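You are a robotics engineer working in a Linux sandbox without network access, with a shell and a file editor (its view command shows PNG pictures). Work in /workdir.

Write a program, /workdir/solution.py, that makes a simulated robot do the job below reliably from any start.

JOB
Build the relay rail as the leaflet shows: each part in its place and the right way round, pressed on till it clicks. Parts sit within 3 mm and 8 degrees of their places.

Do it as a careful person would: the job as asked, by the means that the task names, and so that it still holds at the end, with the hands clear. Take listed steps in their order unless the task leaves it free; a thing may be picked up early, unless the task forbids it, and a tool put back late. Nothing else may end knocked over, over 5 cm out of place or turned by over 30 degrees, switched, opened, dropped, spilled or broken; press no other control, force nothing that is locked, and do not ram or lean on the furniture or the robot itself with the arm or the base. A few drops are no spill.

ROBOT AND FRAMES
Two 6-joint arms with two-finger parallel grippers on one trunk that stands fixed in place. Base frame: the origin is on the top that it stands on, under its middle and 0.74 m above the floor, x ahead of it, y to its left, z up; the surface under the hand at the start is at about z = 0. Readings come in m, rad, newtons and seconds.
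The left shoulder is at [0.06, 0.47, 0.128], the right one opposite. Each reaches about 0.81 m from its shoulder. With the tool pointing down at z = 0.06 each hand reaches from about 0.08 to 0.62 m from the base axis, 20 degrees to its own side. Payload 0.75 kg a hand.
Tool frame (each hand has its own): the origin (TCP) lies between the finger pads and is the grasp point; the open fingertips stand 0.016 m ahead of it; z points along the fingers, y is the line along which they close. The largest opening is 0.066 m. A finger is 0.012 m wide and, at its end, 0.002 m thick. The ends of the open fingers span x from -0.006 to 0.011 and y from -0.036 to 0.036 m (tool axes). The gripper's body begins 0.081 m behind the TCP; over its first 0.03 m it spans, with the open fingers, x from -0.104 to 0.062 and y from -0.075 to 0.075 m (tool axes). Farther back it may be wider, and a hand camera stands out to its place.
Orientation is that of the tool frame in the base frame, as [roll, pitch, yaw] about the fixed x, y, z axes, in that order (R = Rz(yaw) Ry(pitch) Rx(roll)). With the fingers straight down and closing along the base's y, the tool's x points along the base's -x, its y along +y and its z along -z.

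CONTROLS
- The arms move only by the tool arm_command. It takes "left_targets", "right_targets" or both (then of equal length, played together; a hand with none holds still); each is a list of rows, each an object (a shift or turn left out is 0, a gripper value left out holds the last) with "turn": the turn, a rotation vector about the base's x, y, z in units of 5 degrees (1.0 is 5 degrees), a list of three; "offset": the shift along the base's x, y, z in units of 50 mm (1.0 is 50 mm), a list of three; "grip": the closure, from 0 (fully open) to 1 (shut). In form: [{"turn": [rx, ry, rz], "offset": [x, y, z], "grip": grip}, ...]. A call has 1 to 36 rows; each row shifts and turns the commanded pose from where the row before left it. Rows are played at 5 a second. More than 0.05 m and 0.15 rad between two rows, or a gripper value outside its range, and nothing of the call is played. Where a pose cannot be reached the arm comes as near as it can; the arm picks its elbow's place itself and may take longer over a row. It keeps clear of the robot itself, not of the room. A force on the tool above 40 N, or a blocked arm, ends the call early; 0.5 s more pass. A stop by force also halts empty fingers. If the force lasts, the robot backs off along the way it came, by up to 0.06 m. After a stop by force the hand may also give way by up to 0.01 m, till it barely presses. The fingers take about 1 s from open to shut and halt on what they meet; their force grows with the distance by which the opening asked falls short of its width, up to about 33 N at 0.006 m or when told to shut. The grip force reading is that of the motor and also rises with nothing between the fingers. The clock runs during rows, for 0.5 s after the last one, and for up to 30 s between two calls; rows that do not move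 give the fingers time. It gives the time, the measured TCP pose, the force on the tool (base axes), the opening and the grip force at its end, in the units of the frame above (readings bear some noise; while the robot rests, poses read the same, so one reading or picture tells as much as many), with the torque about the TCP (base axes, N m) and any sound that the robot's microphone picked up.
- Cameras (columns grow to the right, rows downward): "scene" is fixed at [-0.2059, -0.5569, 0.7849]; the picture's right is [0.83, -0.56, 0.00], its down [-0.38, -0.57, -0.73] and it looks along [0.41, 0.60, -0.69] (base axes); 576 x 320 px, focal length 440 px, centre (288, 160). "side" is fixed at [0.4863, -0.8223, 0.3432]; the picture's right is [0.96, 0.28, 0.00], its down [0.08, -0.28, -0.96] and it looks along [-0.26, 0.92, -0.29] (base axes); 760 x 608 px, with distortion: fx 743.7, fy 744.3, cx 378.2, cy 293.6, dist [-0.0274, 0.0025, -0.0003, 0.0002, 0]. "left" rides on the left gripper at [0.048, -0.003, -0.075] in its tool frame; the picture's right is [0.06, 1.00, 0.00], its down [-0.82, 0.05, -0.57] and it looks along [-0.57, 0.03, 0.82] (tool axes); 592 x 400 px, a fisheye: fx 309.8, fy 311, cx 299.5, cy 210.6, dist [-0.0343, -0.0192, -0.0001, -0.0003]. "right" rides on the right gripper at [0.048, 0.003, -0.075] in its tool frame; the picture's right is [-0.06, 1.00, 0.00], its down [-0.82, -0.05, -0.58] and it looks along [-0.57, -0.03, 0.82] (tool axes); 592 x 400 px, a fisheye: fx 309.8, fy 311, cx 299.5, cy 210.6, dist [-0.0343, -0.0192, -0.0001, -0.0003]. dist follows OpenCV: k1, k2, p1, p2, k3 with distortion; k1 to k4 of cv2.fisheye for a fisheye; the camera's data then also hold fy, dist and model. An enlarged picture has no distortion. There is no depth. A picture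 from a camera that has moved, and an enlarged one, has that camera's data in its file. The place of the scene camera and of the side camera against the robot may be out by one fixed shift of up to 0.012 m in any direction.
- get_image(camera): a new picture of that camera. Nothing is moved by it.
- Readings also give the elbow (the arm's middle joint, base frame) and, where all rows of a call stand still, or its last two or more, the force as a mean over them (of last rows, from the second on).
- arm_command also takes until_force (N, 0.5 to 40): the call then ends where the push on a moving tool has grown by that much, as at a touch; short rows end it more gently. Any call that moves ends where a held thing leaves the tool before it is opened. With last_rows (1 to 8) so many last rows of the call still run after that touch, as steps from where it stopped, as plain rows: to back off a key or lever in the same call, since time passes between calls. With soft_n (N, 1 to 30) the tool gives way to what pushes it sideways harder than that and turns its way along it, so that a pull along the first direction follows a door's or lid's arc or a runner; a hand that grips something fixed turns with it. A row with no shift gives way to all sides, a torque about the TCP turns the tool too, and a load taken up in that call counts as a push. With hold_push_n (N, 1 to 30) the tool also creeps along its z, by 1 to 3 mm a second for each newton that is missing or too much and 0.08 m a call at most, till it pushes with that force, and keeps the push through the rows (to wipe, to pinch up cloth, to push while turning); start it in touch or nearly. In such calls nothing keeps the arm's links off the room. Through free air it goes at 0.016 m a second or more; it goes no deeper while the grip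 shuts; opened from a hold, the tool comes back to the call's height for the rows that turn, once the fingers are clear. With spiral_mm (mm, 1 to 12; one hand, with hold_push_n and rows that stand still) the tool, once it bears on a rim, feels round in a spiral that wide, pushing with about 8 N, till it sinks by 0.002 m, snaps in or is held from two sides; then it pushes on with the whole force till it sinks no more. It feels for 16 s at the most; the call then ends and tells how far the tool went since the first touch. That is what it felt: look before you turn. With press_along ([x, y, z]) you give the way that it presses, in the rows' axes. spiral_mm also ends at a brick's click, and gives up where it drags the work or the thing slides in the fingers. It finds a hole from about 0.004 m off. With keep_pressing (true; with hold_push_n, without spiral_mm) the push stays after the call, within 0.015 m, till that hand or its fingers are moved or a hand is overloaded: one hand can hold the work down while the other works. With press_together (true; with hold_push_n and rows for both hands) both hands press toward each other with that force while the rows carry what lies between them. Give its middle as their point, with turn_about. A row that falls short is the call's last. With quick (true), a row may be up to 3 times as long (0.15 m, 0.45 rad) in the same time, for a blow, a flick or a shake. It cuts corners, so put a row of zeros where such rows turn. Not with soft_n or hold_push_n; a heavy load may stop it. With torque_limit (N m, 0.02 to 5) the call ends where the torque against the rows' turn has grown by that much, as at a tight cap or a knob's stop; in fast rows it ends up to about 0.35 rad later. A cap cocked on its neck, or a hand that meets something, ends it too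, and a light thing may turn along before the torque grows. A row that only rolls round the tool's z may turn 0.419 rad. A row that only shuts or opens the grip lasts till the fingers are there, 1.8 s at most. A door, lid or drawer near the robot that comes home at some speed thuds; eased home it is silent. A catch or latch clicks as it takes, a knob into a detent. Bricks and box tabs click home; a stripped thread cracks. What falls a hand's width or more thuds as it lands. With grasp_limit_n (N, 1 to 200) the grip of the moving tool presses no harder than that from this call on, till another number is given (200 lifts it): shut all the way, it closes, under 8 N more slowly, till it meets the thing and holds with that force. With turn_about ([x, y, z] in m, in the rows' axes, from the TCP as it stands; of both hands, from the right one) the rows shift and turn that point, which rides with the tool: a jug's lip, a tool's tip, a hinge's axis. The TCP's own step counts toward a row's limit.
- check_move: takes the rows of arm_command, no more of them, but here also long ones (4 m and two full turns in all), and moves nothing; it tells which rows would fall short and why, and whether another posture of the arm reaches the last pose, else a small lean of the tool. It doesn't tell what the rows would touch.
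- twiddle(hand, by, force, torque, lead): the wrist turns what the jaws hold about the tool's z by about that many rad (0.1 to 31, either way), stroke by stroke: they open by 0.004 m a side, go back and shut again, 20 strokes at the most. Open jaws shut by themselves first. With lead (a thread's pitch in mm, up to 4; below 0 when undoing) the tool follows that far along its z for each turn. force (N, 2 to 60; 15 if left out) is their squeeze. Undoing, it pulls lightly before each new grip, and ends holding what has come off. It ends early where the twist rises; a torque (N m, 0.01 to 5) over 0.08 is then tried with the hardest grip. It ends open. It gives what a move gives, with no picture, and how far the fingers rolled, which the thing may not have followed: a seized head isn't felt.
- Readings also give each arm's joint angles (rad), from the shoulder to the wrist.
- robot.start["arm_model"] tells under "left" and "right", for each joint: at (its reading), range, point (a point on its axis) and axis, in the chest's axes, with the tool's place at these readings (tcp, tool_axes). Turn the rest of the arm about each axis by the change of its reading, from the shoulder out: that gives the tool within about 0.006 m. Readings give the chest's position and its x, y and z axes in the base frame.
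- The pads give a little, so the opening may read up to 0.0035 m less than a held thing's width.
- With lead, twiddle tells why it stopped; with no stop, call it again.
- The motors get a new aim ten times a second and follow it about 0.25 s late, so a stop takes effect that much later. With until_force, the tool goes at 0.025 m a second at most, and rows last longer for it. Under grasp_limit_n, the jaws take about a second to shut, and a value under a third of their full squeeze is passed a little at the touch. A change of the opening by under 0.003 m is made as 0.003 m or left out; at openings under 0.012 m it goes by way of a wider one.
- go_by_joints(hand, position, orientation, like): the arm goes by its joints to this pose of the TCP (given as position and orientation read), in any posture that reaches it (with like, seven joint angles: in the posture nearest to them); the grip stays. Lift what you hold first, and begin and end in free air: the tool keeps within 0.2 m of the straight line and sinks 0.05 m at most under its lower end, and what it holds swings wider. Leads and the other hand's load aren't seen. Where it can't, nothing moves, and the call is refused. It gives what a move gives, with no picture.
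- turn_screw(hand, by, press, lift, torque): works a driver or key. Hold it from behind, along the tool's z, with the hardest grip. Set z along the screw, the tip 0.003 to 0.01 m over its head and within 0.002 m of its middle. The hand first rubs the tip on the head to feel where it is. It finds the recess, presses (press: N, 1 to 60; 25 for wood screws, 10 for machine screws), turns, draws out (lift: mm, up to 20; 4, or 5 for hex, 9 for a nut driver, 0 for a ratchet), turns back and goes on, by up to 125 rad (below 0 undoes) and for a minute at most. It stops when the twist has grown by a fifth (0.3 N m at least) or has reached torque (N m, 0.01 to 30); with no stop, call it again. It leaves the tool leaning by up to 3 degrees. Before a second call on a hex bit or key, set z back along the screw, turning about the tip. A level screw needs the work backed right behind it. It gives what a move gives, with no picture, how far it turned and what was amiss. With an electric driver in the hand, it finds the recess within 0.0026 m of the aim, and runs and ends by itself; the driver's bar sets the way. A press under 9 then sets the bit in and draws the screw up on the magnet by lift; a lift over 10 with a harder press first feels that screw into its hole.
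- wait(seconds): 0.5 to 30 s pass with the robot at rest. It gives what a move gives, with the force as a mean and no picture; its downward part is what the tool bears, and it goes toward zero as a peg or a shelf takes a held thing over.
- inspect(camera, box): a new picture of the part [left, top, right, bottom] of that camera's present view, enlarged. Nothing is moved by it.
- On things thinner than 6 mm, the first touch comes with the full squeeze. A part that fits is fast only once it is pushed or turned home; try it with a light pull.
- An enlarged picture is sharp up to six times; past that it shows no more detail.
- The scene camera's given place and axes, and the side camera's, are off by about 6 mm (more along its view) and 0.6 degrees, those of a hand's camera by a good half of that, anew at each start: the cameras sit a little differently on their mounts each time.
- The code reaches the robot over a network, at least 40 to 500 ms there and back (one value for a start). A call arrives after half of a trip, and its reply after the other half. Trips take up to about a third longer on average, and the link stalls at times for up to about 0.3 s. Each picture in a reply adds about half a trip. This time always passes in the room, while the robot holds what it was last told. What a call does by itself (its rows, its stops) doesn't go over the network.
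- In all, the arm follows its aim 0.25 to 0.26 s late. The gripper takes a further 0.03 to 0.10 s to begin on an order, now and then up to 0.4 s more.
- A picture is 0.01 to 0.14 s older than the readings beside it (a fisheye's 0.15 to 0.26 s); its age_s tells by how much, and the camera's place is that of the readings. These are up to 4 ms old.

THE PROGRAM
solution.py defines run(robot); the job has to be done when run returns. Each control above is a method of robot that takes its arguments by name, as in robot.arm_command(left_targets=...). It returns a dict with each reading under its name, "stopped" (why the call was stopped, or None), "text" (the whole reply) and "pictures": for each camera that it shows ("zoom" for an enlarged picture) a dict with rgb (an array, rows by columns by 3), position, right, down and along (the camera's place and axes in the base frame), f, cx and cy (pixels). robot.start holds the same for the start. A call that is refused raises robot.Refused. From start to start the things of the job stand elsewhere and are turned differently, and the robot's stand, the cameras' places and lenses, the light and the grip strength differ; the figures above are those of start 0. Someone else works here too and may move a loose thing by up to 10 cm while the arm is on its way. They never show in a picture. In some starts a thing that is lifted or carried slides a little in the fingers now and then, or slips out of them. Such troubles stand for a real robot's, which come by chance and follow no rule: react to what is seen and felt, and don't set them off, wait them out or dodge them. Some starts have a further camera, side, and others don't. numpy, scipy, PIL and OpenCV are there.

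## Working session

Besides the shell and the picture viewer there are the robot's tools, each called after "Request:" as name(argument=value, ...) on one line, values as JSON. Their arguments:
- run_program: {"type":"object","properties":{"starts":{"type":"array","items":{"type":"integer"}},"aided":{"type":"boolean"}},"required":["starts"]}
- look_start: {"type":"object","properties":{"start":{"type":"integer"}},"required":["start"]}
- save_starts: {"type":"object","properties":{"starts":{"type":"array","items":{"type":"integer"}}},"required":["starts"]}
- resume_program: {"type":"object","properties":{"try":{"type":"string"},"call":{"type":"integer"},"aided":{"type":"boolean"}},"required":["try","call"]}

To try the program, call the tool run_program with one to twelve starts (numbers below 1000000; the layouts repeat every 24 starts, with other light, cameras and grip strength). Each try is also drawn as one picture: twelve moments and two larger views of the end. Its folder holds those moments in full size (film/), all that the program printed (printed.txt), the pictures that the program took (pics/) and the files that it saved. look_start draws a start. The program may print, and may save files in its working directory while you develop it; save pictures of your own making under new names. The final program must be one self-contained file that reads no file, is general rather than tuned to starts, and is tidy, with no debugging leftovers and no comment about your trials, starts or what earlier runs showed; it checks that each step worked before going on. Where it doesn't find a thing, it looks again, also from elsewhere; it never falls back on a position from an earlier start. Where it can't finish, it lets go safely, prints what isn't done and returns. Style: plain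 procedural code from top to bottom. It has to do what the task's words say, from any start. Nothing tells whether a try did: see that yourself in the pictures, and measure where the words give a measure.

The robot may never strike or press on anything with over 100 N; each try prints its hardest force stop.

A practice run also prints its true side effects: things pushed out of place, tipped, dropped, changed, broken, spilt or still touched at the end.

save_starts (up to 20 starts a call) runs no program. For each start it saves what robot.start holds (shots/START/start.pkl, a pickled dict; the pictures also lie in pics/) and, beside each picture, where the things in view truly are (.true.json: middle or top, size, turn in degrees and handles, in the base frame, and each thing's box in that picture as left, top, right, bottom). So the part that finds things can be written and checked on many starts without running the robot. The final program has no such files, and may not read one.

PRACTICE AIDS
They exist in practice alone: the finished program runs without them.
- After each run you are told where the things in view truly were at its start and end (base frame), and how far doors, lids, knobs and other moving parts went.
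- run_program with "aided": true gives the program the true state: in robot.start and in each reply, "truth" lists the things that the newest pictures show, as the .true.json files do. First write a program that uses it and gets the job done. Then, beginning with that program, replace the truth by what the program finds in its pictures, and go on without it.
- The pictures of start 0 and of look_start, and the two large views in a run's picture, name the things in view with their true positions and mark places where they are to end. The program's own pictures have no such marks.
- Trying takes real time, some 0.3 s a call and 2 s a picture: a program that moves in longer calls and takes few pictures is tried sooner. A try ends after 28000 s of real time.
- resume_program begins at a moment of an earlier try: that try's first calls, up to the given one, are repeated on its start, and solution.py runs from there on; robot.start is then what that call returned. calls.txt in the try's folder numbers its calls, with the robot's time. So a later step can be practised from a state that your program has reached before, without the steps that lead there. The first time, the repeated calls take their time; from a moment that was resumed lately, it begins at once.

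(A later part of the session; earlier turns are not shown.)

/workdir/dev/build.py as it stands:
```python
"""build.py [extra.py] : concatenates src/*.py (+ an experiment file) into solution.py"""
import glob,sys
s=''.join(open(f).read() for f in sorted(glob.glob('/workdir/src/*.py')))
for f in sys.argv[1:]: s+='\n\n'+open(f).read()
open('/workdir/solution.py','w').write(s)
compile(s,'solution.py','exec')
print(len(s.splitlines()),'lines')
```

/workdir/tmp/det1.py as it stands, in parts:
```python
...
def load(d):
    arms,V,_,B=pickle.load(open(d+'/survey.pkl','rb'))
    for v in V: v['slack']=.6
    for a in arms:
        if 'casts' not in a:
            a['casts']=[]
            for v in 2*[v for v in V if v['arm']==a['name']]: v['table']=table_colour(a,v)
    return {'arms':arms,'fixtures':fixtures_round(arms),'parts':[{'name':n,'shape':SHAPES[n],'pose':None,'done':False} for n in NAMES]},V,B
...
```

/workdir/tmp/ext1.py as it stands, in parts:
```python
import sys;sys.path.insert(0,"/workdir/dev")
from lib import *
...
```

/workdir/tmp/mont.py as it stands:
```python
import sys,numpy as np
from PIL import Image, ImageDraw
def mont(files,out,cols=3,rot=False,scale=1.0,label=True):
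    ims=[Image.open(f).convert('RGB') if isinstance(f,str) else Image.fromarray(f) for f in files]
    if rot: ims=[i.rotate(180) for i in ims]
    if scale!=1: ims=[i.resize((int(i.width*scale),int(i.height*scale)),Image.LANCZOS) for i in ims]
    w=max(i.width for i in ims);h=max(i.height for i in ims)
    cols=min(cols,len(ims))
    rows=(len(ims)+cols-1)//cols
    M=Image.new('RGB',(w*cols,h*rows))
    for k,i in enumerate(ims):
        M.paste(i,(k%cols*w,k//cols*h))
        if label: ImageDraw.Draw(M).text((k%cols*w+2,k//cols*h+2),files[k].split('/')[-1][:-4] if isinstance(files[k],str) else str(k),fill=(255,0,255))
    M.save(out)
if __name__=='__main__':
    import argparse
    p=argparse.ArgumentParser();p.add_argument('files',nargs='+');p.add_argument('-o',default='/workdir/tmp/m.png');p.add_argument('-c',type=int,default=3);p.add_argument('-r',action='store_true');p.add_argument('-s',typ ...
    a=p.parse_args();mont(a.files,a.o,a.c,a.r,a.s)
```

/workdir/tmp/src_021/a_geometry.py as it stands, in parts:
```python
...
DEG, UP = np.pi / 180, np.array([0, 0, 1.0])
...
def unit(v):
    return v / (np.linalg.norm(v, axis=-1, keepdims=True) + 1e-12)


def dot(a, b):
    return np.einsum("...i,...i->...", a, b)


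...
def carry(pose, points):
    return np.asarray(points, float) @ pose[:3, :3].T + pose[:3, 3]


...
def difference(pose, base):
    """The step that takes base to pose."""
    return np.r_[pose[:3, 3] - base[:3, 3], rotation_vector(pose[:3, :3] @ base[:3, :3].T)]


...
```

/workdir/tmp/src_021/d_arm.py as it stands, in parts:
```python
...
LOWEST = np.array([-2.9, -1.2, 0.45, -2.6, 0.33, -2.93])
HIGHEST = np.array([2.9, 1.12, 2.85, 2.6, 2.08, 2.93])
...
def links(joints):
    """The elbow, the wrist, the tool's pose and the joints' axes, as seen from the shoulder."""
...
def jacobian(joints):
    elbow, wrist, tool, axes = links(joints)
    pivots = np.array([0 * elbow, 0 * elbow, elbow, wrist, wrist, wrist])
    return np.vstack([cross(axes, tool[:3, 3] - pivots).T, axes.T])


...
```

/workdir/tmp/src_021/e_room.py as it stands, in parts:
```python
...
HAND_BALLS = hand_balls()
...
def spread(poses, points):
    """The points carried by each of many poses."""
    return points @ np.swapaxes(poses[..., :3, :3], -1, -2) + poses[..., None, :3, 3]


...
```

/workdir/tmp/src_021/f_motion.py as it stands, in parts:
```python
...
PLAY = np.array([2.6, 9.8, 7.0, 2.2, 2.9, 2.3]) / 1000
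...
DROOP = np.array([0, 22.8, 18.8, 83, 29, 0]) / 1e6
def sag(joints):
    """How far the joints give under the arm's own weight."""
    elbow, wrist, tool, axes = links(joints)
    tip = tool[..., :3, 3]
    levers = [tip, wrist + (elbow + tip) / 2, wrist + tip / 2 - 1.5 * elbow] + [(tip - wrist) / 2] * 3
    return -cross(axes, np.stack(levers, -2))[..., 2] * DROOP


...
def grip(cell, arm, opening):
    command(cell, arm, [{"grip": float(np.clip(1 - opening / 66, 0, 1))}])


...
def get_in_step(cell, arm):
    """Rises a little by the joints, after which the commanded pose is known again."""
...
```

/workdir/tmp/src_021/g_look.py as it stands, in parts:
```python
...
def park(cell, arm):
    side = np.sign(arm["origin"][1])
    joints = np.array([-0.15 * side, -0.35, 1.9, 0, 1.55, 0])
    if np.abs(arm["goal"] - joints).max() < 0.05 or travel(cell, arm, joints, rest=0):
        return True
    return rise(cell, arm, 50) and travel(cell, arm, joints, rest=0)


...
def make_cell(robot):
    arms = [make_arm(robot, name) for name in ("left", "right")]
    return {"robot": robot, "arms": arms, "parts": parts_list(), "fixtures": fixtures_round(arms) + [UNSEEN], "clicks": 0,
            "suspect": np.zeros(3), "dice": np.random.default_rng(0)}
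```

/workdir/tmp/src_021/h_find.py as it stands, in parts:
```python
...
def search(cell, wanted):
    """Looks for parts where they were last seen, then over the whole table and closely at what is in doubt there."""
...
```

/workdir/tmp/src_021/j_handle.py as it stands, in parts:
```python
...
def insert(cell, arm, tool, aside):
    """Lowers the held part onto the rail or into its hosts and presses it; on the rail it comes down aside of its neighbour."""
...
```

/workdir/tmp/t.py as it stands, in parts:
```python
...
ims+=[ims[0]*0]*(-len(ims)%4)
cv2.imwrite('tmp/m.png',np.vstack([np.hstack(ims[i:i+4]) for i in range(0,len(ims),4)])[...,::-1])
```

```bash
cd /workdir && cat > tmp/fr1.py <<'E'
import sys;sys.path.insert(0,"/workdir/dev")
from lib import *
import matplotlib
E
python -c "import matplotlib" 2>&1 | tail -1; cat > tmp/fr1.py <<'E'
import sys;sys.path.insert(0,"/workdir/dev")
from lib import *
M=pickle.load(open('tmp/moves021.pkl','rb'))
rows=[]
for run,D in M.items():
  for n,L in D.items():
    L=[m for m in L if m['ok'] and m['moving'] and len(m['aims'])>1 and np.abs(m['aims'][-1]-m['aims'][-2]).max()<1e-9 and links(m['q'])[2][2,3]>-40]
    q=np.array([m['q'] for m in L]);a=np.array([m['aims'][-1] for m in L]);g=sag(q)/np.maximum(DROOP,1e-9);e=(q-a)*1000
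    tiles=[]
    for j in range(6):
        im=np.full((130,200,3),255,np.uint8);x=g[:,j] if DROOP[j] else q[:,j];lo,hi=x.min(),x.max()
        cv2.line(im,(0,90),(200,90),(200,200,200))
        for xx,ee,m in zip(x,e[:,j],L): cv2.circle(im,(int(5+190*(xx-lo)/(hi-lo)),int(90-ee*(2 if j in(1,2) else 4))),1,(0,0,255) if m['gf']>8 else (0,0,0),-1)
        cv2.putText(im,'%s%s j%d %.0f..%.0f'%(run[-2:],n[0],j,lo,hi),(2,10),0,.35,(0,120,0));im[-1]=0;im[:,-1]=0;tiles.append(im)
    rows.append(np.hstack(tiles))
cv2.imwrite('tmp/m.png',np.vstack(rows))
E
python tmp/fr1.py
```

```text
ModuleNotFoundError: No module named 'matplotlib'
```

View /workdir/tmp/m.png

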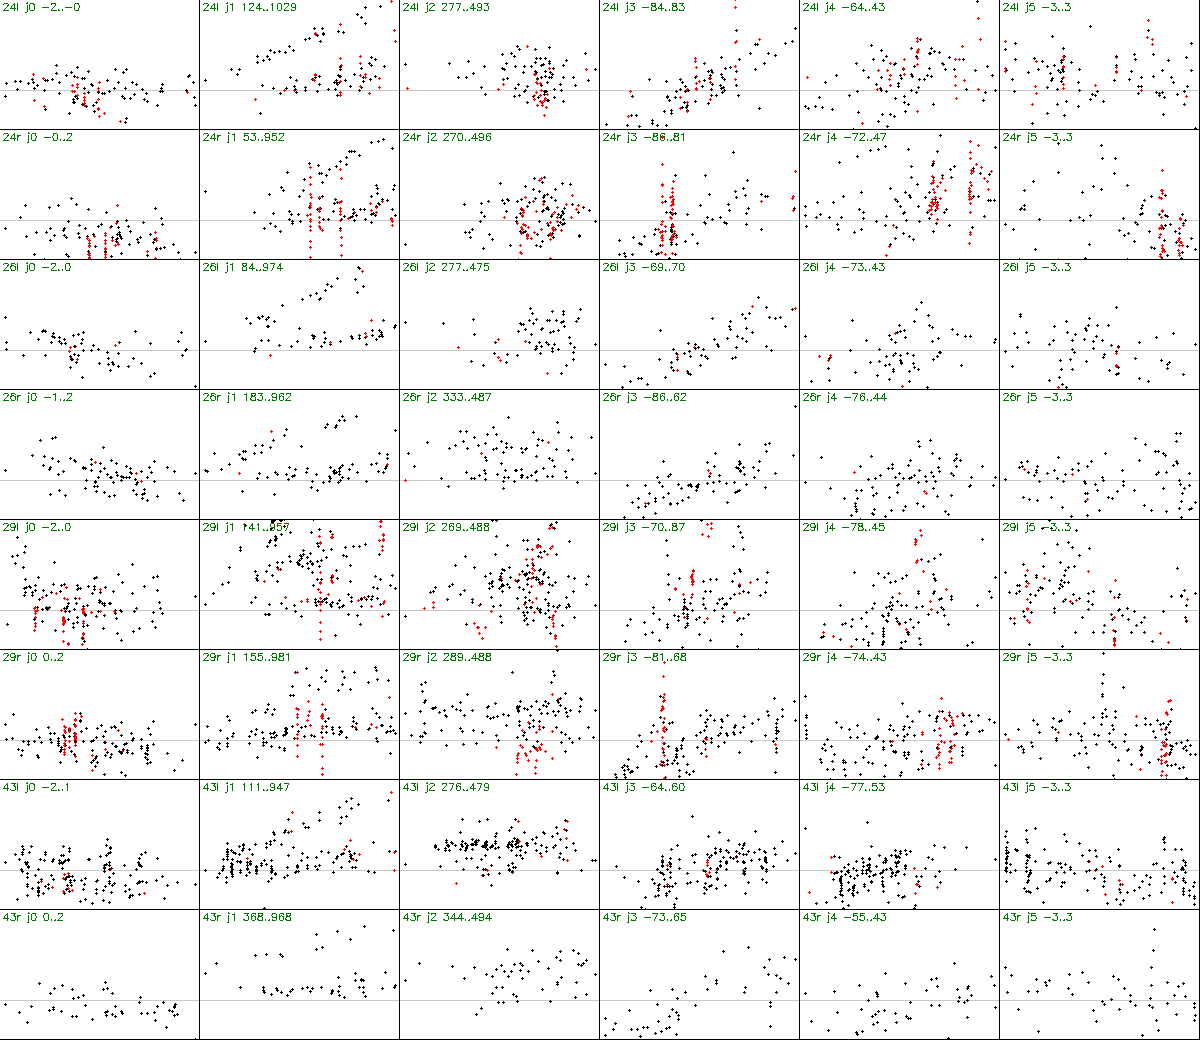

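```bash
cd /workdir && cat > tmp/fr2.py <<'E'
import sys;sys.path.insert(0,"/workdir/dev")
from lib import *
M=pickle.load(open('tmp/moves021.pkl','rb'))
rows=[]
for run,D in M.items():
  for n,L in D.items():
    breaks=[m['k'] for m in L if not m['ok']]
    L=[m for m in L if m['ok'] and m['moving'] and len(m['aims'])>3 and np.abs(m['aims'][-1]-m['aims'][-2]).max()<1e-9]
    E=[]
    for m in L:
        q=m['q0']
        for a in m['aims']:
            s=sag(a);P=PLAY.copy();P[1]=.002+.62*s[1];q=np.clip(q,a+s-P,a+s+P)
        E.append(difference(links(m['q'])[2],links(q)[2])*[1,1,1,300,300,300])
    E=np.array(E);tiles=[]
    for j in range(2):
        im=np.full((120,600,3),255,np.uint8);cv2.line(im,(0,60),(600,60),(200,200,200))
        for b in breaks: cv2.line(im,(b//3,0),(b//3,20),(0,0,0))
        for e,m in zip(E,L):
            for c in range(3): cv2.circle(im,(m['k']//3,int(60-e[3*j+c]*6)),1,[(0,0,255),(0,160,0),(255,0,0)][c],-1)
        cv2.putText(im,'%s%s'%(run[-2:],n[0]),(2,10),0,.35,(0,120,0));im[-1]=0;im[:,-1]=0;tiles.append(im)
    rows.append(np.hstack(tiles))
cv2.imwrite('tmp/m.png',np.vstack(rows))
E
python tmp/fr2.py
```

```text
(no output)
```

View /workdir/tmp/m.png

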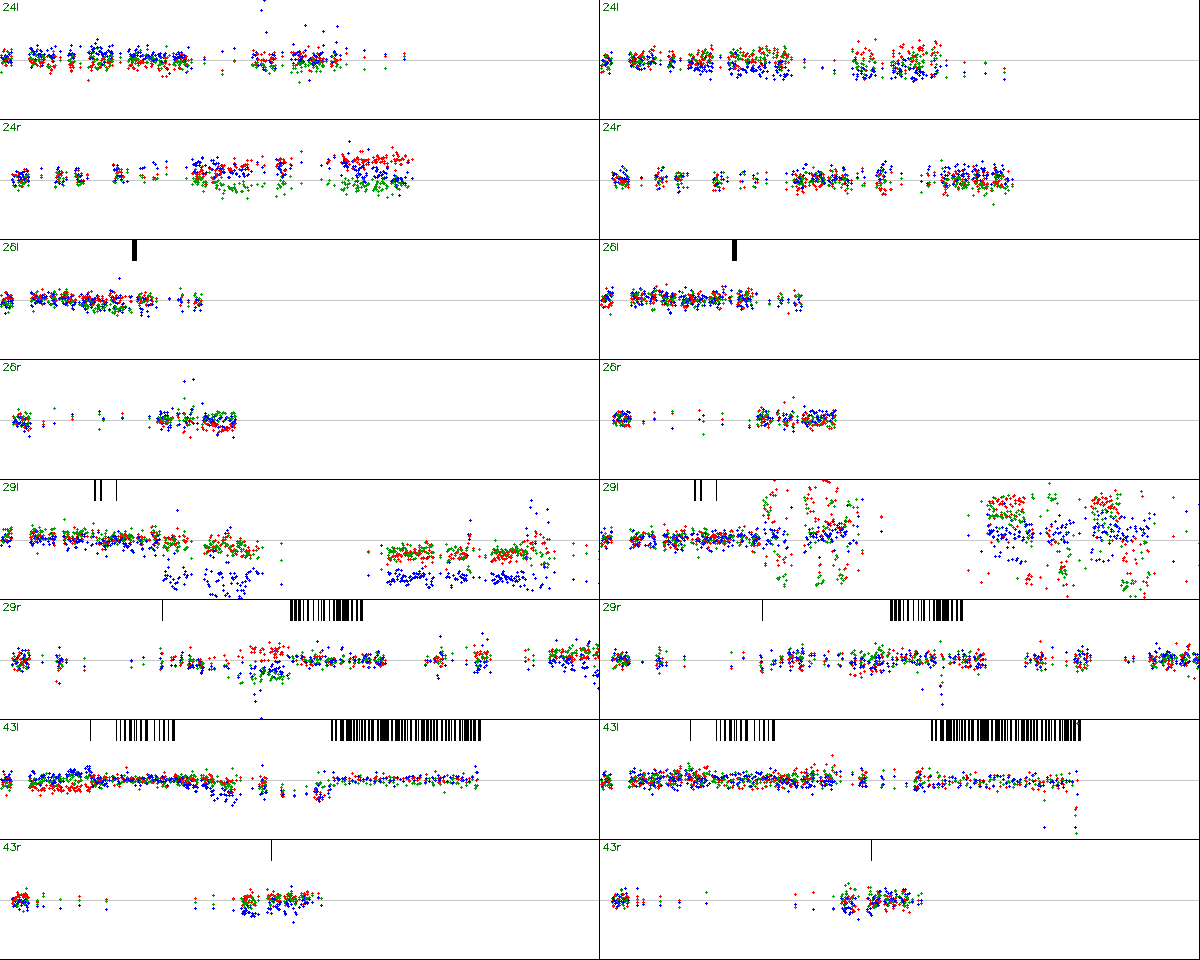

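```bash
cd /workdir && cat > tmp/fr3.py <<'E'
import sys;sys.path.insert(0,"/workdir/dev")
from lib import *
M=pickle.load(open('tmp/moves021.pkl','rb'))
sets={}
for run,D in M.items():
  for n,L in D.items():
    L=[m for m in L if m['ok'] and m['moving'] and len(m['aims'])>3 and np.abs(m['aims'][-1]-m['aims'][-2]).max()<1e-9 and not(run[-2:]=='29' and n=='left' and m['k']>480) and m['gf']<8]
    A=np.array([np.vstack([m['aims']]+[m['aims'][-1]]*(36-len(m['aims']))) for m in L]);q=np.array([m['q'] for m in L])
    sets[run[-2:]+n[0]]=(A,sag(A)/np.maximum(DROOP,1e-12),np.array([m['q0'] for m in L]),q,np.array([jacobian(x) for x in q]))
def res(x,S):
    out=[]
    for A,G,q,qf,J in S:
        for i in range(36):
            s=G[:,i]*np.r_[0,x[6:10],0]/1e6;P=np.abs(x[:6])/1e3+np.abs(G[:,i])*np.r_[0,x[10:14],0]/1e6;q=np.clip(q,A[:,i]+s-P,A[:,i]+s+P)
        e=(J@(qf-q)[...,None])[...,0]*[1,1,1,200,200,200];out.append(np.diff(e,axis=0))
    return np.vstack(out)
x0=np.r_[2.6,2,3,2.2,2.9,2.3,22.8,18.8,83,29,14,10,10,10]
for name,S in [('all',list(sets.values()))]+[(k,[v]) for k,v in sets.items()]:
    r=least_squares(lambda x:np.r_[res(x,S).ravel(),(x-x0)/(x0+2)*.5],x0,loss='soft_l1');print(name,r.x.round(1),np.median(np.abs(res(r.x,S)),0)*1.48/1.41)
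    if name=='all': x0=np.abs(r.x)
E
python tmp/fr3.py
cat > tmp/oor1.py <<'E'
import sys;sys.path.insert(0,"/workdir/dev")
from lib import *
M=pickle.load(open('tmp/moves021.pkl','rb'))
for run,D in M.items():
  for n,L in D.items():
    o=np.array([60,470*(1 if n=='left' else -1),128]);seen=[]
    for m in L:
        if m['bad'] and all(np.abs(m['q']-s).max()>.15 for s in seen):
            seen.append(m['q']);e,w,T,_=links(m['q']);print(run[-2:],n[0],m['k'],m['q'],'elbow',(e+o).round(),'wrist',(w+o).round(),'tcp',(T[:3,3]+o).round(),'d405',(carry(T,[-100,0,-120])+o).round())
E
python tmp/oor1.py
```

```text
all [ 2.7  1.6  4.6  1.8  2.8  2.5 25.  18.2 91.1 44.4 15.2  4.4 11.6 -2.7] [0.56 0.54 0.6  0.51 0.53 0.5 ]
24l [ 3.   1.4  3.4  2.   3.2  2.2 26.3 16.7 92.8 27.8 15.8  5.1  6.4  7.1] [0.65 0.52 0.62 0.57 0.55 0.52]
24r [ 2.8  2.2  5.4  1.4  3.   2.5 25.9 19.6 96.8 54.4 15.3  1.1 22.8  0.6] [0.51 0.6  0.62 0.58 0.49 0.53]
26l [ 2.5  2.8  6.1  1.5  2.5  2.8 25.8 17.6 90.1 43.  14.1  0.9 23.7 11.1] [0.46 0.43 0.63 0.42 0.49 0.43]
26r [ 2.5  1.4  6.   1.1  3.4  2.8 22.4 15.1 79.5 34.  15.9  4.3 19.4  3.2] [0.53 0.63 0.62 0.5  0.42 0.42]
29l [  2.6   1.5   4.1   1.7   2.8   2.2  25.2  18.7 105.1  41.1  14.9   5.2   7.7   4.2] [0.7  0.66 0.65 0.47 0.65 0.55]
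29r [ 2.2  2.4  6.4  2.2  2.8  2.2 25.2 15.9 78.5 35.7 14.   1.2  3.8  4.2] [0.62 0.59 0.79 0.48 0.49 0.5 ]
43l [ 3.3  0.9  4.7  1.7  2.   2.7 25.1 19.3 91.  54.5 16.3  3.6 12.9 -0.4] [0.45 0.4  0.41 0.47 0.49 0.49]
43r [ 2.7  0.7  4.2  2.4  2.8  2.5 23.9 20.9 91.4 57.8 15.6  5.1  7.  -1.6] [0.55 0.47 0.45 0.56 0.49 0.55]
26 l 398 [-2.06 -0.1   2.45  0.33  1.44 -0.04] elbow [ 46. 443. 432.] wrist [-55. 256. 221.] tcp [ 55. 325.  70.] d405 [-49. 213. 100.]
26 l 406 [-2.07 -0.01  2.41  0.38  1.52  0.14] elbow [ 33. 422. 429.] wrist [-65. 242. 209.] tcp [ 62. 320.  76.] d405 [-59. 222.  83.]
29 l 283 [-0.34 -0.26  2.48  0.19  1.3   0.74] elbow [ 41. 477. 433.] wrist [266. 396. 252.] tcp [210. 455.  69.] d405 [277. 334. 141.]
29 l 285 [-0.81 -0.3   2.61  0.5   1.12  0.88] elbow [ 37. 494. 432.] wrist [191. 333. 231.] tcp [224. 422.  56.] d405 [170. 288. 113.]
29 l 301 [-0.5  -0.37  2.6   0.12  1.09  2.15] elbow [ 12. 496. 429.] wrist [221. 383. 246.] tcp [201. 418.  51.] d405 [123. 355. 170.]
29 r 872 [ 1.39 -0.58  2.62  0.    1.12 -0.86] elbow [  39. -581.  412.] wrist [  88. -319.  276.] tcp [  87. -323.   76.] d405 [  25. -242.  195.]
29 r 884 [ 1.4  -0.56  2.62  0.01  1.1  -1.07] elbow [  41. -578.  413.] wrist [  87. -316.  275.] tcp [  84. -317.   75.] d405 [   8. -254.  196.]
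29 r 896 [ 2.22 -0.11  2.47 -0.36  1.54 -1.24] elbow [  44. -449.  433.] wrist [ -84. -280.  220.] tcp [  50. -338.   84.] d405 [-101. -357.  120.]
29 r 898 [ 2.4  -0.1   2.49 -0.42  1.56 -1.06] elbow [  38. -450.  432.] wrist [-113. -312.  213.] tcp [  40. -341.   87.] d405 [-111. -377.  103.]
29 r 902 [ 2.37 -0.26  2.5  -0.43  1.51 -0.78] elbow [  74. -483.  433.] wrist [ -96. -320.  247.] tcp [  36. -331.   98.] d405 [-117. -344.  124.]
29 r 910 [ 1.55 -0.48  2.58 -0.14  1.17  2.3 ] elbow [  58. -557.  421.] wrist [  63. -297.  271.] tcp [  88. -322.   74.] d405 [ 149. -369.  210.]
29 r 922 [ 1.51 -0.58  2.6  -0.05  1.15 -0.69] elbow [  53. -584.  412.] wrist [  70. -315.  280.] tcp [  78. -323.   81.] d405 [  13. -238.  195.]
29 r 954 [ 1.82 -0.16  2.5  -0.32  1.28 -0.47] elbow [  57. -460.  434.] wrist [   3. -251.  226.] tcp [  82. -317.   54.] d405 [ -32. -223.  106.]
29 r 963 [ 0.99 -0.11  2.36  0.14  1.62 -0.16] elbow [  75. -447.  433.] wrist [ 203. -252.  244.] tcp [ 107. -346.   97.] d405 [ 192. -218.  121.]
29 r 965 [ 1.16 -0.19  2.42  0.06  1.65  0.01] elbow [  61. -469.  434.] wrist [ 155. -251.  250.] tcp [  91. -369.  102.] d405 [ 159. -230.  124.]
29 r 970 [ 1.36 -0.63  2.63  0.    1.09  2.04] elbow [  34. -596.  405.] wrist [  89. -329.  279.] tcp [  91. -320.   80.] d405 [ 168. -388.  197.]
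29 r 1010 [ 0.52 -0.32  2.52  0.38  1.44  1.01] elbow [  26. -489.  431.] wrist [ 236. -369.  255.] tcp [ 124. -349.   91.] d405 [ 256. -417.  138.]
29 r 1012 [ 0.41 -0.29  2.53  0.41  1.5   0.72] elbow [  33. -482.  432.] wrist [ 249. -388.  247.] tcp [ 125. -355.   95.] d405 [ 267. -414.  123.]
29 r 1014 [ 0.32 -0.26  2.53  0.44  1.54  0.51] elbow [  41. -476.  433.] wrist [ 259. -404.  241.] tcp [ 127. -358.   98.] d405 [ 274. -411.  114.]
29 r 1016 [ 0.3  -0.25  2.51  0.45  1.57  0.28] elbow [  44. -475.  433.] wrist [ 265. -407.  242.] tcp [ 130. -357.  103.] d405 [ 282. -391.  117.]
29 r 1018 [ 0.28 -0.24  2.5   0.46  1.59  0.09] elbow [  47. -474.  434.] wrist [ 270. -409.  244.] tcp [ 134. -356.  108.] d405 [ 288. -374.  122.]
29 r 1034 [ 2.01 -0.1   2.37 -0.28  1.54 -0.68] elbow [  48. -444.  433.] wrist [ -49. -236.  240.] tcp [  51. -319.   89.] d405 [ -85. -249.  118.]
29 r 1038 [ 2.2  -0.09  2.4  -0.36  1.61 -0.58] elbow [  41. -444.  432.] wrist [ -90. -264.  230.] tcp [  44. -330.   98.] d405 [-104. -282.  105.]
29 r 1040 [ 2.37 -0.1   2.45 -0.42  1.6  -0.67] elbow [  38. -449.  432.] wrist [-113. -300.  220.] tcp [  39. -336.   95.] d405 [-117. -330.   95.]
29 r 1044 [ 2.55 -0.08  2.48 -0.47  1.59 -0.78] elbow [  30. -450.  432.] wrist [-137. -338.  209.] tcp [  25. -338.   92.] d405 [-127. -376.   88.]
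29 r 1054 [0.58 0.03 2.37 0.34 1.53 0.36] elbow [ 118. -432.  426.] wrist [ 288. -322.  205.] tcp [ 140. -340.   71.] d405 [ 296. -327.   77.]
29 r 1069 [ 1.96 -0.29  2.5  -0.21  1.36  0.06] elbow [  71. -497.  433.] wrist [ -20. -274.  253.] tcp [  49. -333.   75.] d405 [ -25. -212.  141.]
29 r 1082 [ 1.14 -0.2   2.42  0.02  1.5  -0.5 ] elbow [  60. -470.  434.] wrist [ 160. -253.  253.] tcp [ 110. -350.   85.] d405 [ 128. -205.  139.]
29 r 1086 [ 1.29 -0.28  2.44 -0.05  1.55 -0.5 ] elbow [  53. -495.  433.] wrist [ 122. -255.  267.] tcp [ 103. -360.   99.] d405 [  88. -214.  150.]
43 l 349 [-0.26 -0.24  2.8  -1.07  1.07  2.56] elbow [ 47. 473. 434.] wrist [206. 431. 182.] tcp [149. 287.  56.] d405 [152. 318. 209.]
43 l 372 [-1.12 -0.42  2.57 -0.    1.17  2.47] elbow [ 31. 531. 426.] wrist [139. 305. 261.] tcp [123. 337.  65.] d405 [ 43. 360. 197.]
43 l 420 [-1.39 -0.29  2.5   0.05  1.33  2.33] elbow [ 55. 498. 432.] wrist [ 97. 261. 254.] tcp [ 92. 338.  70.] d405 [ 13. 344. 204.]
43 l 436 [-1.42 -0.35  2.56 -0.34  1.28 -0.16] elbow [ 53. 516. 430.] wrist [ 90. 278. 252.] tcp [ 18. 329.  72.] d405 [ 99. 215. 141.]
43 l 440 [-0.4  -0.31  2.79 -0.96  0.93 -0.79] elbow [ 29. 483. 432.] wrist [198. 412. 195.] tcp [148. 290.  45.] d405 [214. 429.  69.]
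43 l 994 [-1.61 -0.2   2.55  0.38  1.34 -1.21] elbow [ 60. 471. 434.] wrist [ 52. 258. 223.] tcp [127. 349.  63.] d405 [164. 237. 165.]
43 l 1006 [-1.04 -0.34  2.45  0.19  1.42 -2.12] elbow [ 38. 508. 431.] wrist [168. 286. 276.] tcp [162. 368.  94.] d405 [219. 397. 236.]
43 l 1008 [-1.39 -0.39  2.54  0.35  1.37 -2.36] elbow [ 49. 527. 428.] wrist [ 95. 280. 263.] tcp [148. 359.  88.] d405 [177. 376. 240.]
43 l 1022 [-1.91 -0.22  2.56  0.47  1.39 -1.72] elbow [ 62. 477. 434.] wrist [ -9. 274. 225.] tcp [107. 336.  75.] d405 [116. 251. 205.]
43 l 1024 [-1.88 -0.2   2.57  0.47  1.43 -1.93] elbow [ 60. 471. 434.] wrist [ -3. 271. 219.] tcp [115. 346.  77.] d405 [125. 272. 214.]
43 l 1031 [-1.33 -0.45  2.51  0.16  1.37 -2.26] elbow [ 42. 544. 424.] wrist [105. 287. 284.] tcp [122. 348.  95.] d405 [174. 383. 238.]
43 l 1039 [-1.5  -0.23  2.5   0.36  1.39 -2.7 ] elbow [ 59. 481. 434.] wrist [ 75. 251. 242.] tcp [137. 346.  78.] d405 [140. 360. 233.]
43 l 1052 [-1.61 -0.45  2.54  0.3   1.38 -2.7 ] elbow [ 63. 547. 424.] wrist [ 53. 286. 275.] tcp [113. 344.  94.] d405 [126. 386. 244.]
43 l 1059 [-0.24 -0.23  2.43 -0.3   1.45 -0.92] elbow [ 51. 472. 434.] wrist [286. 414. 256.] tcp [181. 379.  90.] d405 [300. 466. 140.]
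43 l 1061 [-0.14 -0.26  2.45 -0.34  1.47 -0.66] elbow [ 40. 473. 433.] wrist [283. 438. 261.] tcp [183. 385.  96.] d405 [308. 469. 139.]
43 l 1068 [-1.68 -0.32  2.58  0.46  1.29 -2.54] elbow [ 64. 507. 432.] wrist [ 39. 277. 241.] tcp [132. 334.  73.] d405 [143. 351. 228.]
43 l 1088 [-0.06 -0.26  2.45 -0.37  1.47 -0.45] elbow [ 39. 471. 433.] wrist [284. 457. 260.] tcp [189. 390.  98.] d405 [317. 470. 137.]
43 l 1093 [-1.68 -0.3   2.57  0.46  1.28  0.56] elbow [ 64. 503. 432.] wrist [ 38. 275. 239.] tcp [130. 331.  71.] d405 [ 10. 243. 118.]
43 l 1105 [-1.23 -0.44  2.5   0.17  1.52  0.12] elbow [ 36. 539. 425.] wrist [124. 289. 284.] tcp [127. 378. 105.] d405 [143. 237. 169.]
43 l 1107 [-1.6  -0.49  2.51  0.27  1.51 -0.23] elbow [ 63. 559. 420.] wrist [ 55. 289. 290.] tcp [111. 361. 113.] d405 [ 95. 225. 188.]
43 l 1114 [-1.68 -0.04  2.49  0.41  1.4  -1.64] elbow [ 55. 423. 430.] wrist [ 34. 232. 200.] tcp [124. 340.  59.] d405 [158. 239. 174.]
43 l 1118 [-1.64 -0.12  2.5   0.4   1.43 -1.81] elbow [ 58. 448. 433.] wrist [ 43. 242. 215.] tcp [128. 348.  69.] d405 [167. 268. 198.]
43 l 1120 [-1.43 -0.18  2.45  0.29  1.48 -1.89] elbow [ 61. 466. 434.] wrist [ 93. 238. 241.] tcp [134. 354.  84.] d405 [199. 305. 217.]
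43 l 1131 [-1.67 -0.35  2.57  0.42  1.31 -1.79] elbow [ 65. 518. 430.] wrist [ 41. 279. 250.] tcp [126. 336.  79.] d405 [165. 289. 222.]
43 l 1133 [-1.68 -0.31  2.59  0.44  1.33 -2.1 ] elbow [ 64. 503. 432.] wrist [ 38. 278. 236.] tcp [130. 348.  72.] d405 [160. 316. 222.]
43 l 1140 [-1.42 -0.33  2.46  0.23  1.41 -2.04] elbow [ 54. 510. 431.] wrist [ 93. 259. 271.] tcp [125. 341.  92.] d405 [188. 336. 234.]
43 l 1156 [-1.76 -0.15  2.57  0.5   1.39 -2.65] elbow [ 57. 456. 434.] wrist [ 20. 262. 208.] tcp [134. 349.  68.] d405 [123. 337. 223.]
43 l 1173 [-1.5  -0.39  2.59  0.33  1.29 -0.05] elbow [ 56. 528. 428.] wrist [ 74. 287. 250.] tcp [132. 354.  71.] d405 [100. 220. 144.]
43 l 1271 [-1.76 -0.26  2.54  0.5   1.55 -2.57] elbow [ 64. 490. 433.] wrist [ 21. 267. 238.] tcp [136. 357. 102.] d405 [123. 341. 257.]
43 l 1299 [-1.67 -0.26  2.48  0.31  1.44  0.89] elbow [ 62. 489. 433.] wrist [ 39. 251. 252.] tcp [109. 339.  86.] d405 [-13. 254. 135.]
43 l 1304 [-0.5  -0.33  2.48 -0.23  1.45  2.04] elbow [ 25. 489. 431.] wrist [245. 369. 266.] tcp [148. 371.  92.] d405 [138. 307. 234.]
43 l 1419 [-1.28 -0.55  2.54  0.23  1.3  -1.77] elbow [ 30. 572. 415.] wrist [108. 310. 292.] tcp [142. 350.  99.] d405 [211. 363. 239.]
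```

```bash
cd /workdir && cat > tmp/oor2.py <<'E'
import sys;sys.path.insert(0,"/workdir/dev")
from lib import *
M=pickle.load(open('tmp/moves021.pkl','rb'));B=[];OK=[];op=[]
for run,D in M.items():
  for n,L in D.items():
    for m in L:
        if m['bad'] and all(np.abs(m['q']-s).max()>.05 for s in B): B.append(m['q']-sag(m['q']));op.append(m['opening'])
        if m['ok']: OK+=list(m['aims'])
B=np.array(B);OK=np.array(OK);TB=links(B)[2];TO=links(OK)[2]
def dist(x,T):
    P=spread(T,np.array([[x[0],0,x[1]]]))[:,0];P[:,2]-=np.clip(P[:,2],-128,x[2]);return np.linalg.norm(P,axis=1)
r=least_squares(lambda x:dist(x,TB)-x[3],[0,-66,10,150],loss='cauchy',f_scale=2);print(r.x,len(B));print(np.sort(r.fun).round().astype(int));print(np.sort(dist(r.x,TO))[:60:3].round())
print(B[r.fun>12])
print('ok ranges',OK.min(0),OK.max(0))
E
python tmp/oor2.py
```

```text
[  0.48 -52.71 -70.41 171.35] 105
[-13 -12 -12 -11 -11 -11 -11 -10 -10 -10 -10  -9  -9  -8  -8  -7  -7  -6  -6  -6  -6  -6  -6  -5  -4  -4  -4  -3  -3  -2  -2  -2  -2  -2  -2  -2  -1  -1  -1  -1  -1  -1
  -1  -1  -1   0   0   0   0   0   0   0   1   1   1   1   1   1   1   2   2   2   2   2   2   3   3   3   4   4   4   4   5   5   5   5   6   6   6   7   7   7   7   8
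   8   9  12  12  12  12  13  13  13  14  16  16  17  17  17  17  18  19  20  22  22]
[148. 153. 153. 157. 159. 159. 160. 160. 161. 162. 162. 163. 163. 163. 163. 164. 164. 164. 164. 165.]
[[-2.07 -0.08  2.39  0.38  1.63  0.18]
 [ 0.99 -0.11  2.35  0.15  1.62 -0.16]
 [ 2.01 -0.11  2.36 -0.29  1.54 -0.68]
 [ 2.06 -0.12  2.37 -0.31  1.59 -0.66]
 [ 2.2  -0.1   2.39 -0.36  1.62 -0.58]
 [ 0.58  0.02  2.36  0.34  1.53  0.36]
 [-0.4  -0.31  2.78 -0.97  0.94 -0.79]
 [-1.04 -0.35  2.45  0.19  1.42 -2.12]
 [-0.24 -0.23  2.42 -0.31  1.45 -0.92]
 [-0.14 -0.27  2.44 -0.34  1.47 -0.66]
 [-0.09 -0.28  2.44 -0.36  1.49 -0.53]
 [-0.06 -0.27  2.44 -0.38  1.47 -0.45]
 [-0.21 -0.19  2.41 -0.33  1.47 -0.67]
 [-0.04 -0.26  2.44 -0.38  1.47 -0.37]
 [-0.23 -0.24  2.43 -0.32  1.46 -0.87]
 [-0.33 -0.23  2.4  -0.25  1.44 -0.99]]
ok ranges [-2.42 -0.92  0.35 -1.92  0.42 -2.85] [2.5  0.99 2.8  2.02 2.03 2.82]
```

```bash
cd /workdir && cat > tmp/x_chk.py <<'E'
def run(robot):
    import pickle,time
    cell=make_cell(robot);rng=np.random.default_rng(1);out=[];t=time.time()
    for a in cell['arms']: park(cell,a)
    for a in cell['arms']: get_in_step(cell,a)
    grip(cell,cell['arms'][1],10)
    while time.time()-t<400 and len(out)<700:
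        a=cell['arms'][len(out)%2];side=-np.sign(a['origin'][1]);kind=len(out)//2%4
        def draw():
            while 1:
                q=LOWEST+(HIGHEST-LOWEST)*rng.random(6);q[0]=side*rng.uniform(-.5,2.5);T=links(q)[2];p=T[:3,3]+a['origin']
                if T[2,2]<-.3 and 5<p[2]<220 and p[0]>-40 and ([90<np.hypot(*T[:2,3])<200]*3+[np.hypot(*p[:2])<170])[kind]: return q
        q1=draw();path=list(a['joints']+(q1-a['joints'])*np.linspace(0,1,11)[1:,None]);q=q1
        for _ in range(10): q=np.clip(q1+rng.normal(size=6)*[.08,.05,.07,.12,.12,.25],LOWEST,HIGHEST);path.append(q)
        aim=a['aim'];rows=[]
        for T in links(np.array(path))[2]:
            s=difference(T,aim);aim=T;rows.append({'offset':(s[:3]/50).tolist(),'turn':(s[3:]/5/DEG).tolist()})
        try: r=robot.check_move(**{a['name']+'_targets':rows})
        except robot.Refused as e: r={'text':'REF '+str(e)}
        out.append((a['name'],kind,np.array(path),r['text']))
    pickle.dump(out,open('chk.pkl','wb'));print(len(out))
E
python dev/build.py tmp/x_chk.py
```

```text
1977 lines
```

Request:
resume_program(try="021_start24", call=1)

```text
start 24: the program crashed; ended at 1 s after 0 calls; force stops 0; side effects: none; picture: runs/022_start24/film.png
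truly, at the start (base frame, m): end stop middle [0.198, 0.301, 0.021], turned -95.0 degrees; earth terminal middle [0.082, 0.091, 0.008], turned -105.0 degrees; neutral terminal middle [0.334, 0.183, 0.008], turned -103.0 degrees; line terminal middle [0.217, 0.193, 0.008], turned -110.0 degrees; line terminal middle [0.107, 0.254, 0.008], turned 138.0 degrees; fuse terminal middle [0.39, 0.286, 0.009], turned -159.0 degrees; rail power supply middle [0.109, -0.095, 0.018], turned -85.0 degrees; rail socket middle [0.309, -0.258, 0.016], turned 179.0 degrees; rail socket middle [0.217, -0.243, 0.016], turned 105.0 degrees; rail socket middle [0.36, -0.354, 0.01], turned -90.0 degrees; end stop middle [0.38, 0.389, 0.021], turned -69.0 degrees; terminal bridge middle [0.189, -0.017, 0.005], turned -104.0 degrees; fuse carrier middle [0.311, 0.047, 0.016], turned 91.0 degrees; lamp module middle [0.363, 0.048, 0.005], turned 107.0 degrees; lamp module middle [0.243, 0.055, 0.013], turned -36.0 degrees; lamp module middle [0.278, -0.06, 0.014], turned 1.0 degrees
truly, at the end (base frame, m): end stop middle [0.198, 0.301, 0.021], turned -95.0 degrees; earth terminal middle [0.082, 0.091, 0.008], turned -105.0 degrees; neutral terminal middle [0.334, 0.183, 0.008], turned -103.0 degrees; line terminal middle [0.217, 0.193, 0.008], turned -110.0 degrees; line terminal middle [0.107, 0.254, 0.008], turned 138.0 degrees; fuse terminal middle [0.39, 0.286, 0.009], turned -159.0 degrees; rail power supply middle [0.109, -0.095, 0.018], turned -85.0 degrees; rail socket middle [0.309, -0.258, 0.016], turned 179.0 degrees; rail socket middle [0.217, -0.243, 0.016], turned 105.0 degrees; rail socket middle [0.36, -0.354, 0.01], turned -90.0 degrees; end stop middle [0.38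, 0.389, 0.021], turned -69.0 degrees; terminal bridge middle [0.189, -0.017, 0.005], turned -104.0 degrees; fuse carrier middle [0.311, 0.047, 0.016], turned 91.0 degrees; lamp module middle [0.363, 0.048, 0.005], turned 107.0 degrees; lamp module middle [0.243, 0.055, 0.013], turned -36.0 degrees; lamp module middle [0.278, -0.06, 0.014], turned 1.0 degrees
Traceback (most recent call last):
  File "solution.py", line 1959, in run
    cell=make_cell(robot);rng=np.random.default_rng(1);out=[];t=time.time()
  File "solution.py", line 1132, in make_cell
    arms = [make_arm(robot, name) for name in ("left", "right")]
            ~~~~~~~~^^^^^^^^^^^^^
  File "solution.py", line 1121, in make_arm
    arm = {"name": name, "origin": origin, "lens": start["pictures"][name], "errors": np.zeros(15), "sightings": [], "casts": [],
                                                   ~~~~~~~~~~~~~~~~~^^^^^^
KeyError: 'left'
```

```bash
cd /workdir && sed -i "s|    cell=make_cell(robot);rng|    robot.start=dict(pickle.load(open('/workdir/runs/021_start24/rec.pkl','rb')),**{k:v for k,v in robot.start.items() if k not in('pictures','arm_model')});cell=make_cell(robot);rng|" tmp/x_chk.py && echo "def log(*a): pass" >> tmp/x_chk.py && python dev/build.py tmp/x_chk.py
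```

```text
1978 lines
```

Request:
resume_program(try="021_start24", call=1)

```text
start 24: the program ran to its end; ended at 65 s after 707 calls; force stops 0; side effects: none; picture: runs/023_start24/film.png
truly, at the start (base frame, m): end stop middle [0.198, 0.301, 0.021], turned -95.0 degrees; earth terminal middle [0.082, 0.091, 0.008], turned -105.0 degrees; neutral terminal middle [0.334, 0.183, 0.008], turned -103.0 degrees; line terminal middle [0.217, 0.193, 0.008], turned -110.0 degrees; line terminal middle [0.107, 0.254, 0.008], turned 138.0 degrees; fuse terminal middle [0.39, 0.286, 0.009], turned -159.0 degrees; rail power supply middle [0.109, -0.095, 0.018], turned -85.0 degrees; rail socket middle [0.309, -0.258, 0.016], turned 179.0 degrees; rail socket middle [0.217, -0.243, 0.016], turned 105.0 degrees; rail socket middle [0.36, -0.354, 0.01], turned -90.0 degrees; end stop middle [0.38, 0.389, 0.021], turned -69.0 degrees; terminal bridge middle [0.189, -0.017, 0.005], turned -104.0 degrees; fuse carrier middle [0.311, 0.047, 0.016], turned 91.0 degrees; lamp module middle [0.363, 0.048, 0.005], turned 107.0 degrees; lamp module middle [0.243, 0.055, 0.013], turned -36.0 degrees; lamp module middle [0.278, -0.06, 0.014], turned 1.0 degrees
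truly, at the end (base frame, m): end stop middle [0.198, 0.301, 0.021], turned -95.0 degrees; earth terminal middle [0.082, 0.091, 0.008], turned -105.0 degrees; neutral terminal middle [0.334, 0.183, 0.008], turned -103.0 degrees; line terminal middle [0.217, 0.193, 0.008], turned -110.0 degrees; line terminal middle [0.107, 0.254, 0.008], turned 138.0 degrees; fuse terminal middle [0.39, 0.286, 0.009], turned -159.0 degrees; rail power supply middle [0.109, -0.095, 0.018], turned -85.0 degrees; rail socket middle [0.309, -0.258, 0.016], turned 179.0 degrees; rail socket middle [0.217, -0.243, 0.016], turned 105.0 degrees; rail socket middle [0.36, -0.354, 0.01], turned -90.0 degrees; end stop middle [0.38, 0.389, 0.021], turned -69.0 degrees; terminal bridge middle [0.189, -0.017, 0.005], turned -104.0 degrees; fuse carrier middle [0.311, 0.047, 0.016], turned 91.0 degrees; lamp module middle [0.363, 0.048, 0.005], turned 107.0 degrees; lamp module middle [0.243, 0.055, 0.013], turned -36.0 degrees; lamp module middle [0.278, -0.06, 0.014], turned 1.0 degrees
700
```

```bash
cd /workdir && python - <<'E'
import pickle,re,collections
o=pickle.load(open('runs/023_start24/chk.pkl','rb'))
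c=collections.Counter(re.sub(r'[\d.,\- ]*\d','N',x[3]) for x in o)
for k,v in c.most_common(8): print(v,k[:400])
print([x[3] for x in o if 'body' in x[3]][0])
E
```

```text
285 every row is in reach
115 left hand would fall short: rowN (rowN: the arm would meet the robot's body; short byN m andN rad; another posture of the arm reaches the last pose)
97 right hand would fall short: rowN (rowN: the arm would meet the robot's body; short byN m andN rad; another posture of the arm reaches the last pose)
57 left hand would fall short: rowN (rowN: the arm would meet the robot's body; short byN m andN rad; no clear posture reaches the last pose from here)
56 left hand would fall short: rowN (rowN: the arm would meet the robot's body; short byN m andN rad; no clear posture reaches the last pose from here; it does with the tool turned by [N] rad about the base axes)
53 right hand would fall short: rowN (rowN: the arm would meet the robot's body; short byN m andN rad; no clear posture reaches the last pose from here; it does with the tool turned by [N] rad about the base axes)
37 right hand would fall short: rowN (rowN: the arm would meet the robot's body; short byN m andN rad; no clear posture reaches the last pose from here)
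right hand would fall short: row 8, 9, 10, 11, 12, 13, 14, 15, 16, 17, 18, 19, 20 (row 8: the arm would meet the robot's body; short by 0.048 m and 0.209 rad; no clear posture reaches the last pose from here)
```

```bash
cd /workdir && cat > tmp/oor3.py <<'E'
import sys;sys.path.insert(0,"/workdir/dev")
from lib import *
import re
from scipy.optimize import minimize
o=pickle.load(open('runs/023_start24/chk.pkl','rb'));Q=[];Y=[];S=[];K=[]
for n,kind,path,t in o:
    m=re.search(r'short: row ([\d, ]+)',t);bad=[int(x) for x in m[1].split(',')] if m else []
    for i in range(8,20): Q.append(path[i]);Y.append(i+1 in bad);S.append(n=='left');K.append(kind)
Q,Y,S,K=map(np.array,(Q,Y,S,K));T=links(Q)[2]
if __name__=='__main__':
  for side in(1,0):
   for opening in (66,10):
    m=(S==side)&(K<3);P=spread(T[m],HAND_BALLS[:,:3]+opening/2*HAND_BALLS[:,4:]*[0,1,0]);r=np.hypot(P[...,0],P[...,1]);z=P[...,2]+128;y=Y[m]
    def g(x): return np.min([(np.hypot(np.maximum(r-x[2*i],0),np.maximum(z-x[2*i+1],0))-HAND_BALLS[:,3]).min(1) for i in range(2)],0)-x[4]
    f=lambda x:np.logaddexp(0,np.clip(np.where(y,1,-1)*g(x)/3,-99,4)).mean()
    R=minimize(f,[100,20,60,150,25],method='Nelder-Mead',options=dict(maxfev=250));G=g(R.x);print(side,opening,R.x,R.fun,'wrong',((G<0)!=y).mean(),np.percentile(G[y],[95,99,100]),np.percentile(G[~y],[0,1,5]))
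E
python tmp/oor3.py
```

```text
1 66 [ 81.86  56.65   1.98 157.44  37.33] 0.3240640342402631 wrong 0.1108998732572877 [18.55 36.3  78.29] [-32.41 -14.55  -3.22]
1 10 [ 61.42  29.74 -32.87 139.93  74.57] 0.38298538883286404 wrong 0.12642585551330798 [19.93 37.16 91.54] [-36.66 -17.78  -5.87]
0 66 [  8.23  10.13 -62.91  99.18 112.17] 0.24918664149574987 wrong 0.08967046894803549 [ 20.3   54.44 107.96] [-25.29 -10.32   0.08]
0 10 [-600.49   56.85 -165.52  -94.87  318.95] 0.28212435293336685 wrong 0.09252217997465145 [24.59 51.89 99.81] [-39.25 -11.11   0.35]
```

```bash
cd /workdir && cat > tmp/oor4.py <<'E'
import sys;sys.path.insert(0,"/workdir/tmp")
from oor3 import *
m=K<3;T=T[m];Q=Q[m];y=Y[m];S=S[m]
P=spread(T,np.array([[0,0,-50.]]))[:,0];d=np.linalg.norm(P-[0,0,-70],axis=1);rad=unit(P*[1,1,0]);az=np.arctan2(P[:,1],P[:,0])
feat={'z':P[:,2],'tilt_rad':dot(T[:,:3,2],rad),'az':az,'roll':np.arctan2(dot(T[:,:3,1],-rad),dot(T[:,:3,0],-rad)),'az-q0':az-Q[:,0],'q2':Q[:,2]}
tiles=[]
for k,x in feat.items():
    im=np.full((330,400,3),255,np.uint8);lo,hi=x.min(),x.max()
    for xx,e,b in zip(x,d,y): cv2.circle(im,(int(5+390*(xx-lo)/(hi-lo)),int(330-(e-120)*2.6)),1,(0,0,255) if b else (160,120,0),-1)
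    cv2.putText(im,'%s %.1f..%.1f'%(k,lo,hi),(2,325),0,.45,(0,0,0));tiles.append(im)
cv2.imwrite('tmp/m.png',np.vstack([np.hstack(tiles[:3]),np.hstack(tiles[3:])]))
E
python tmp/oor4.py
```

```text
(no output)
```

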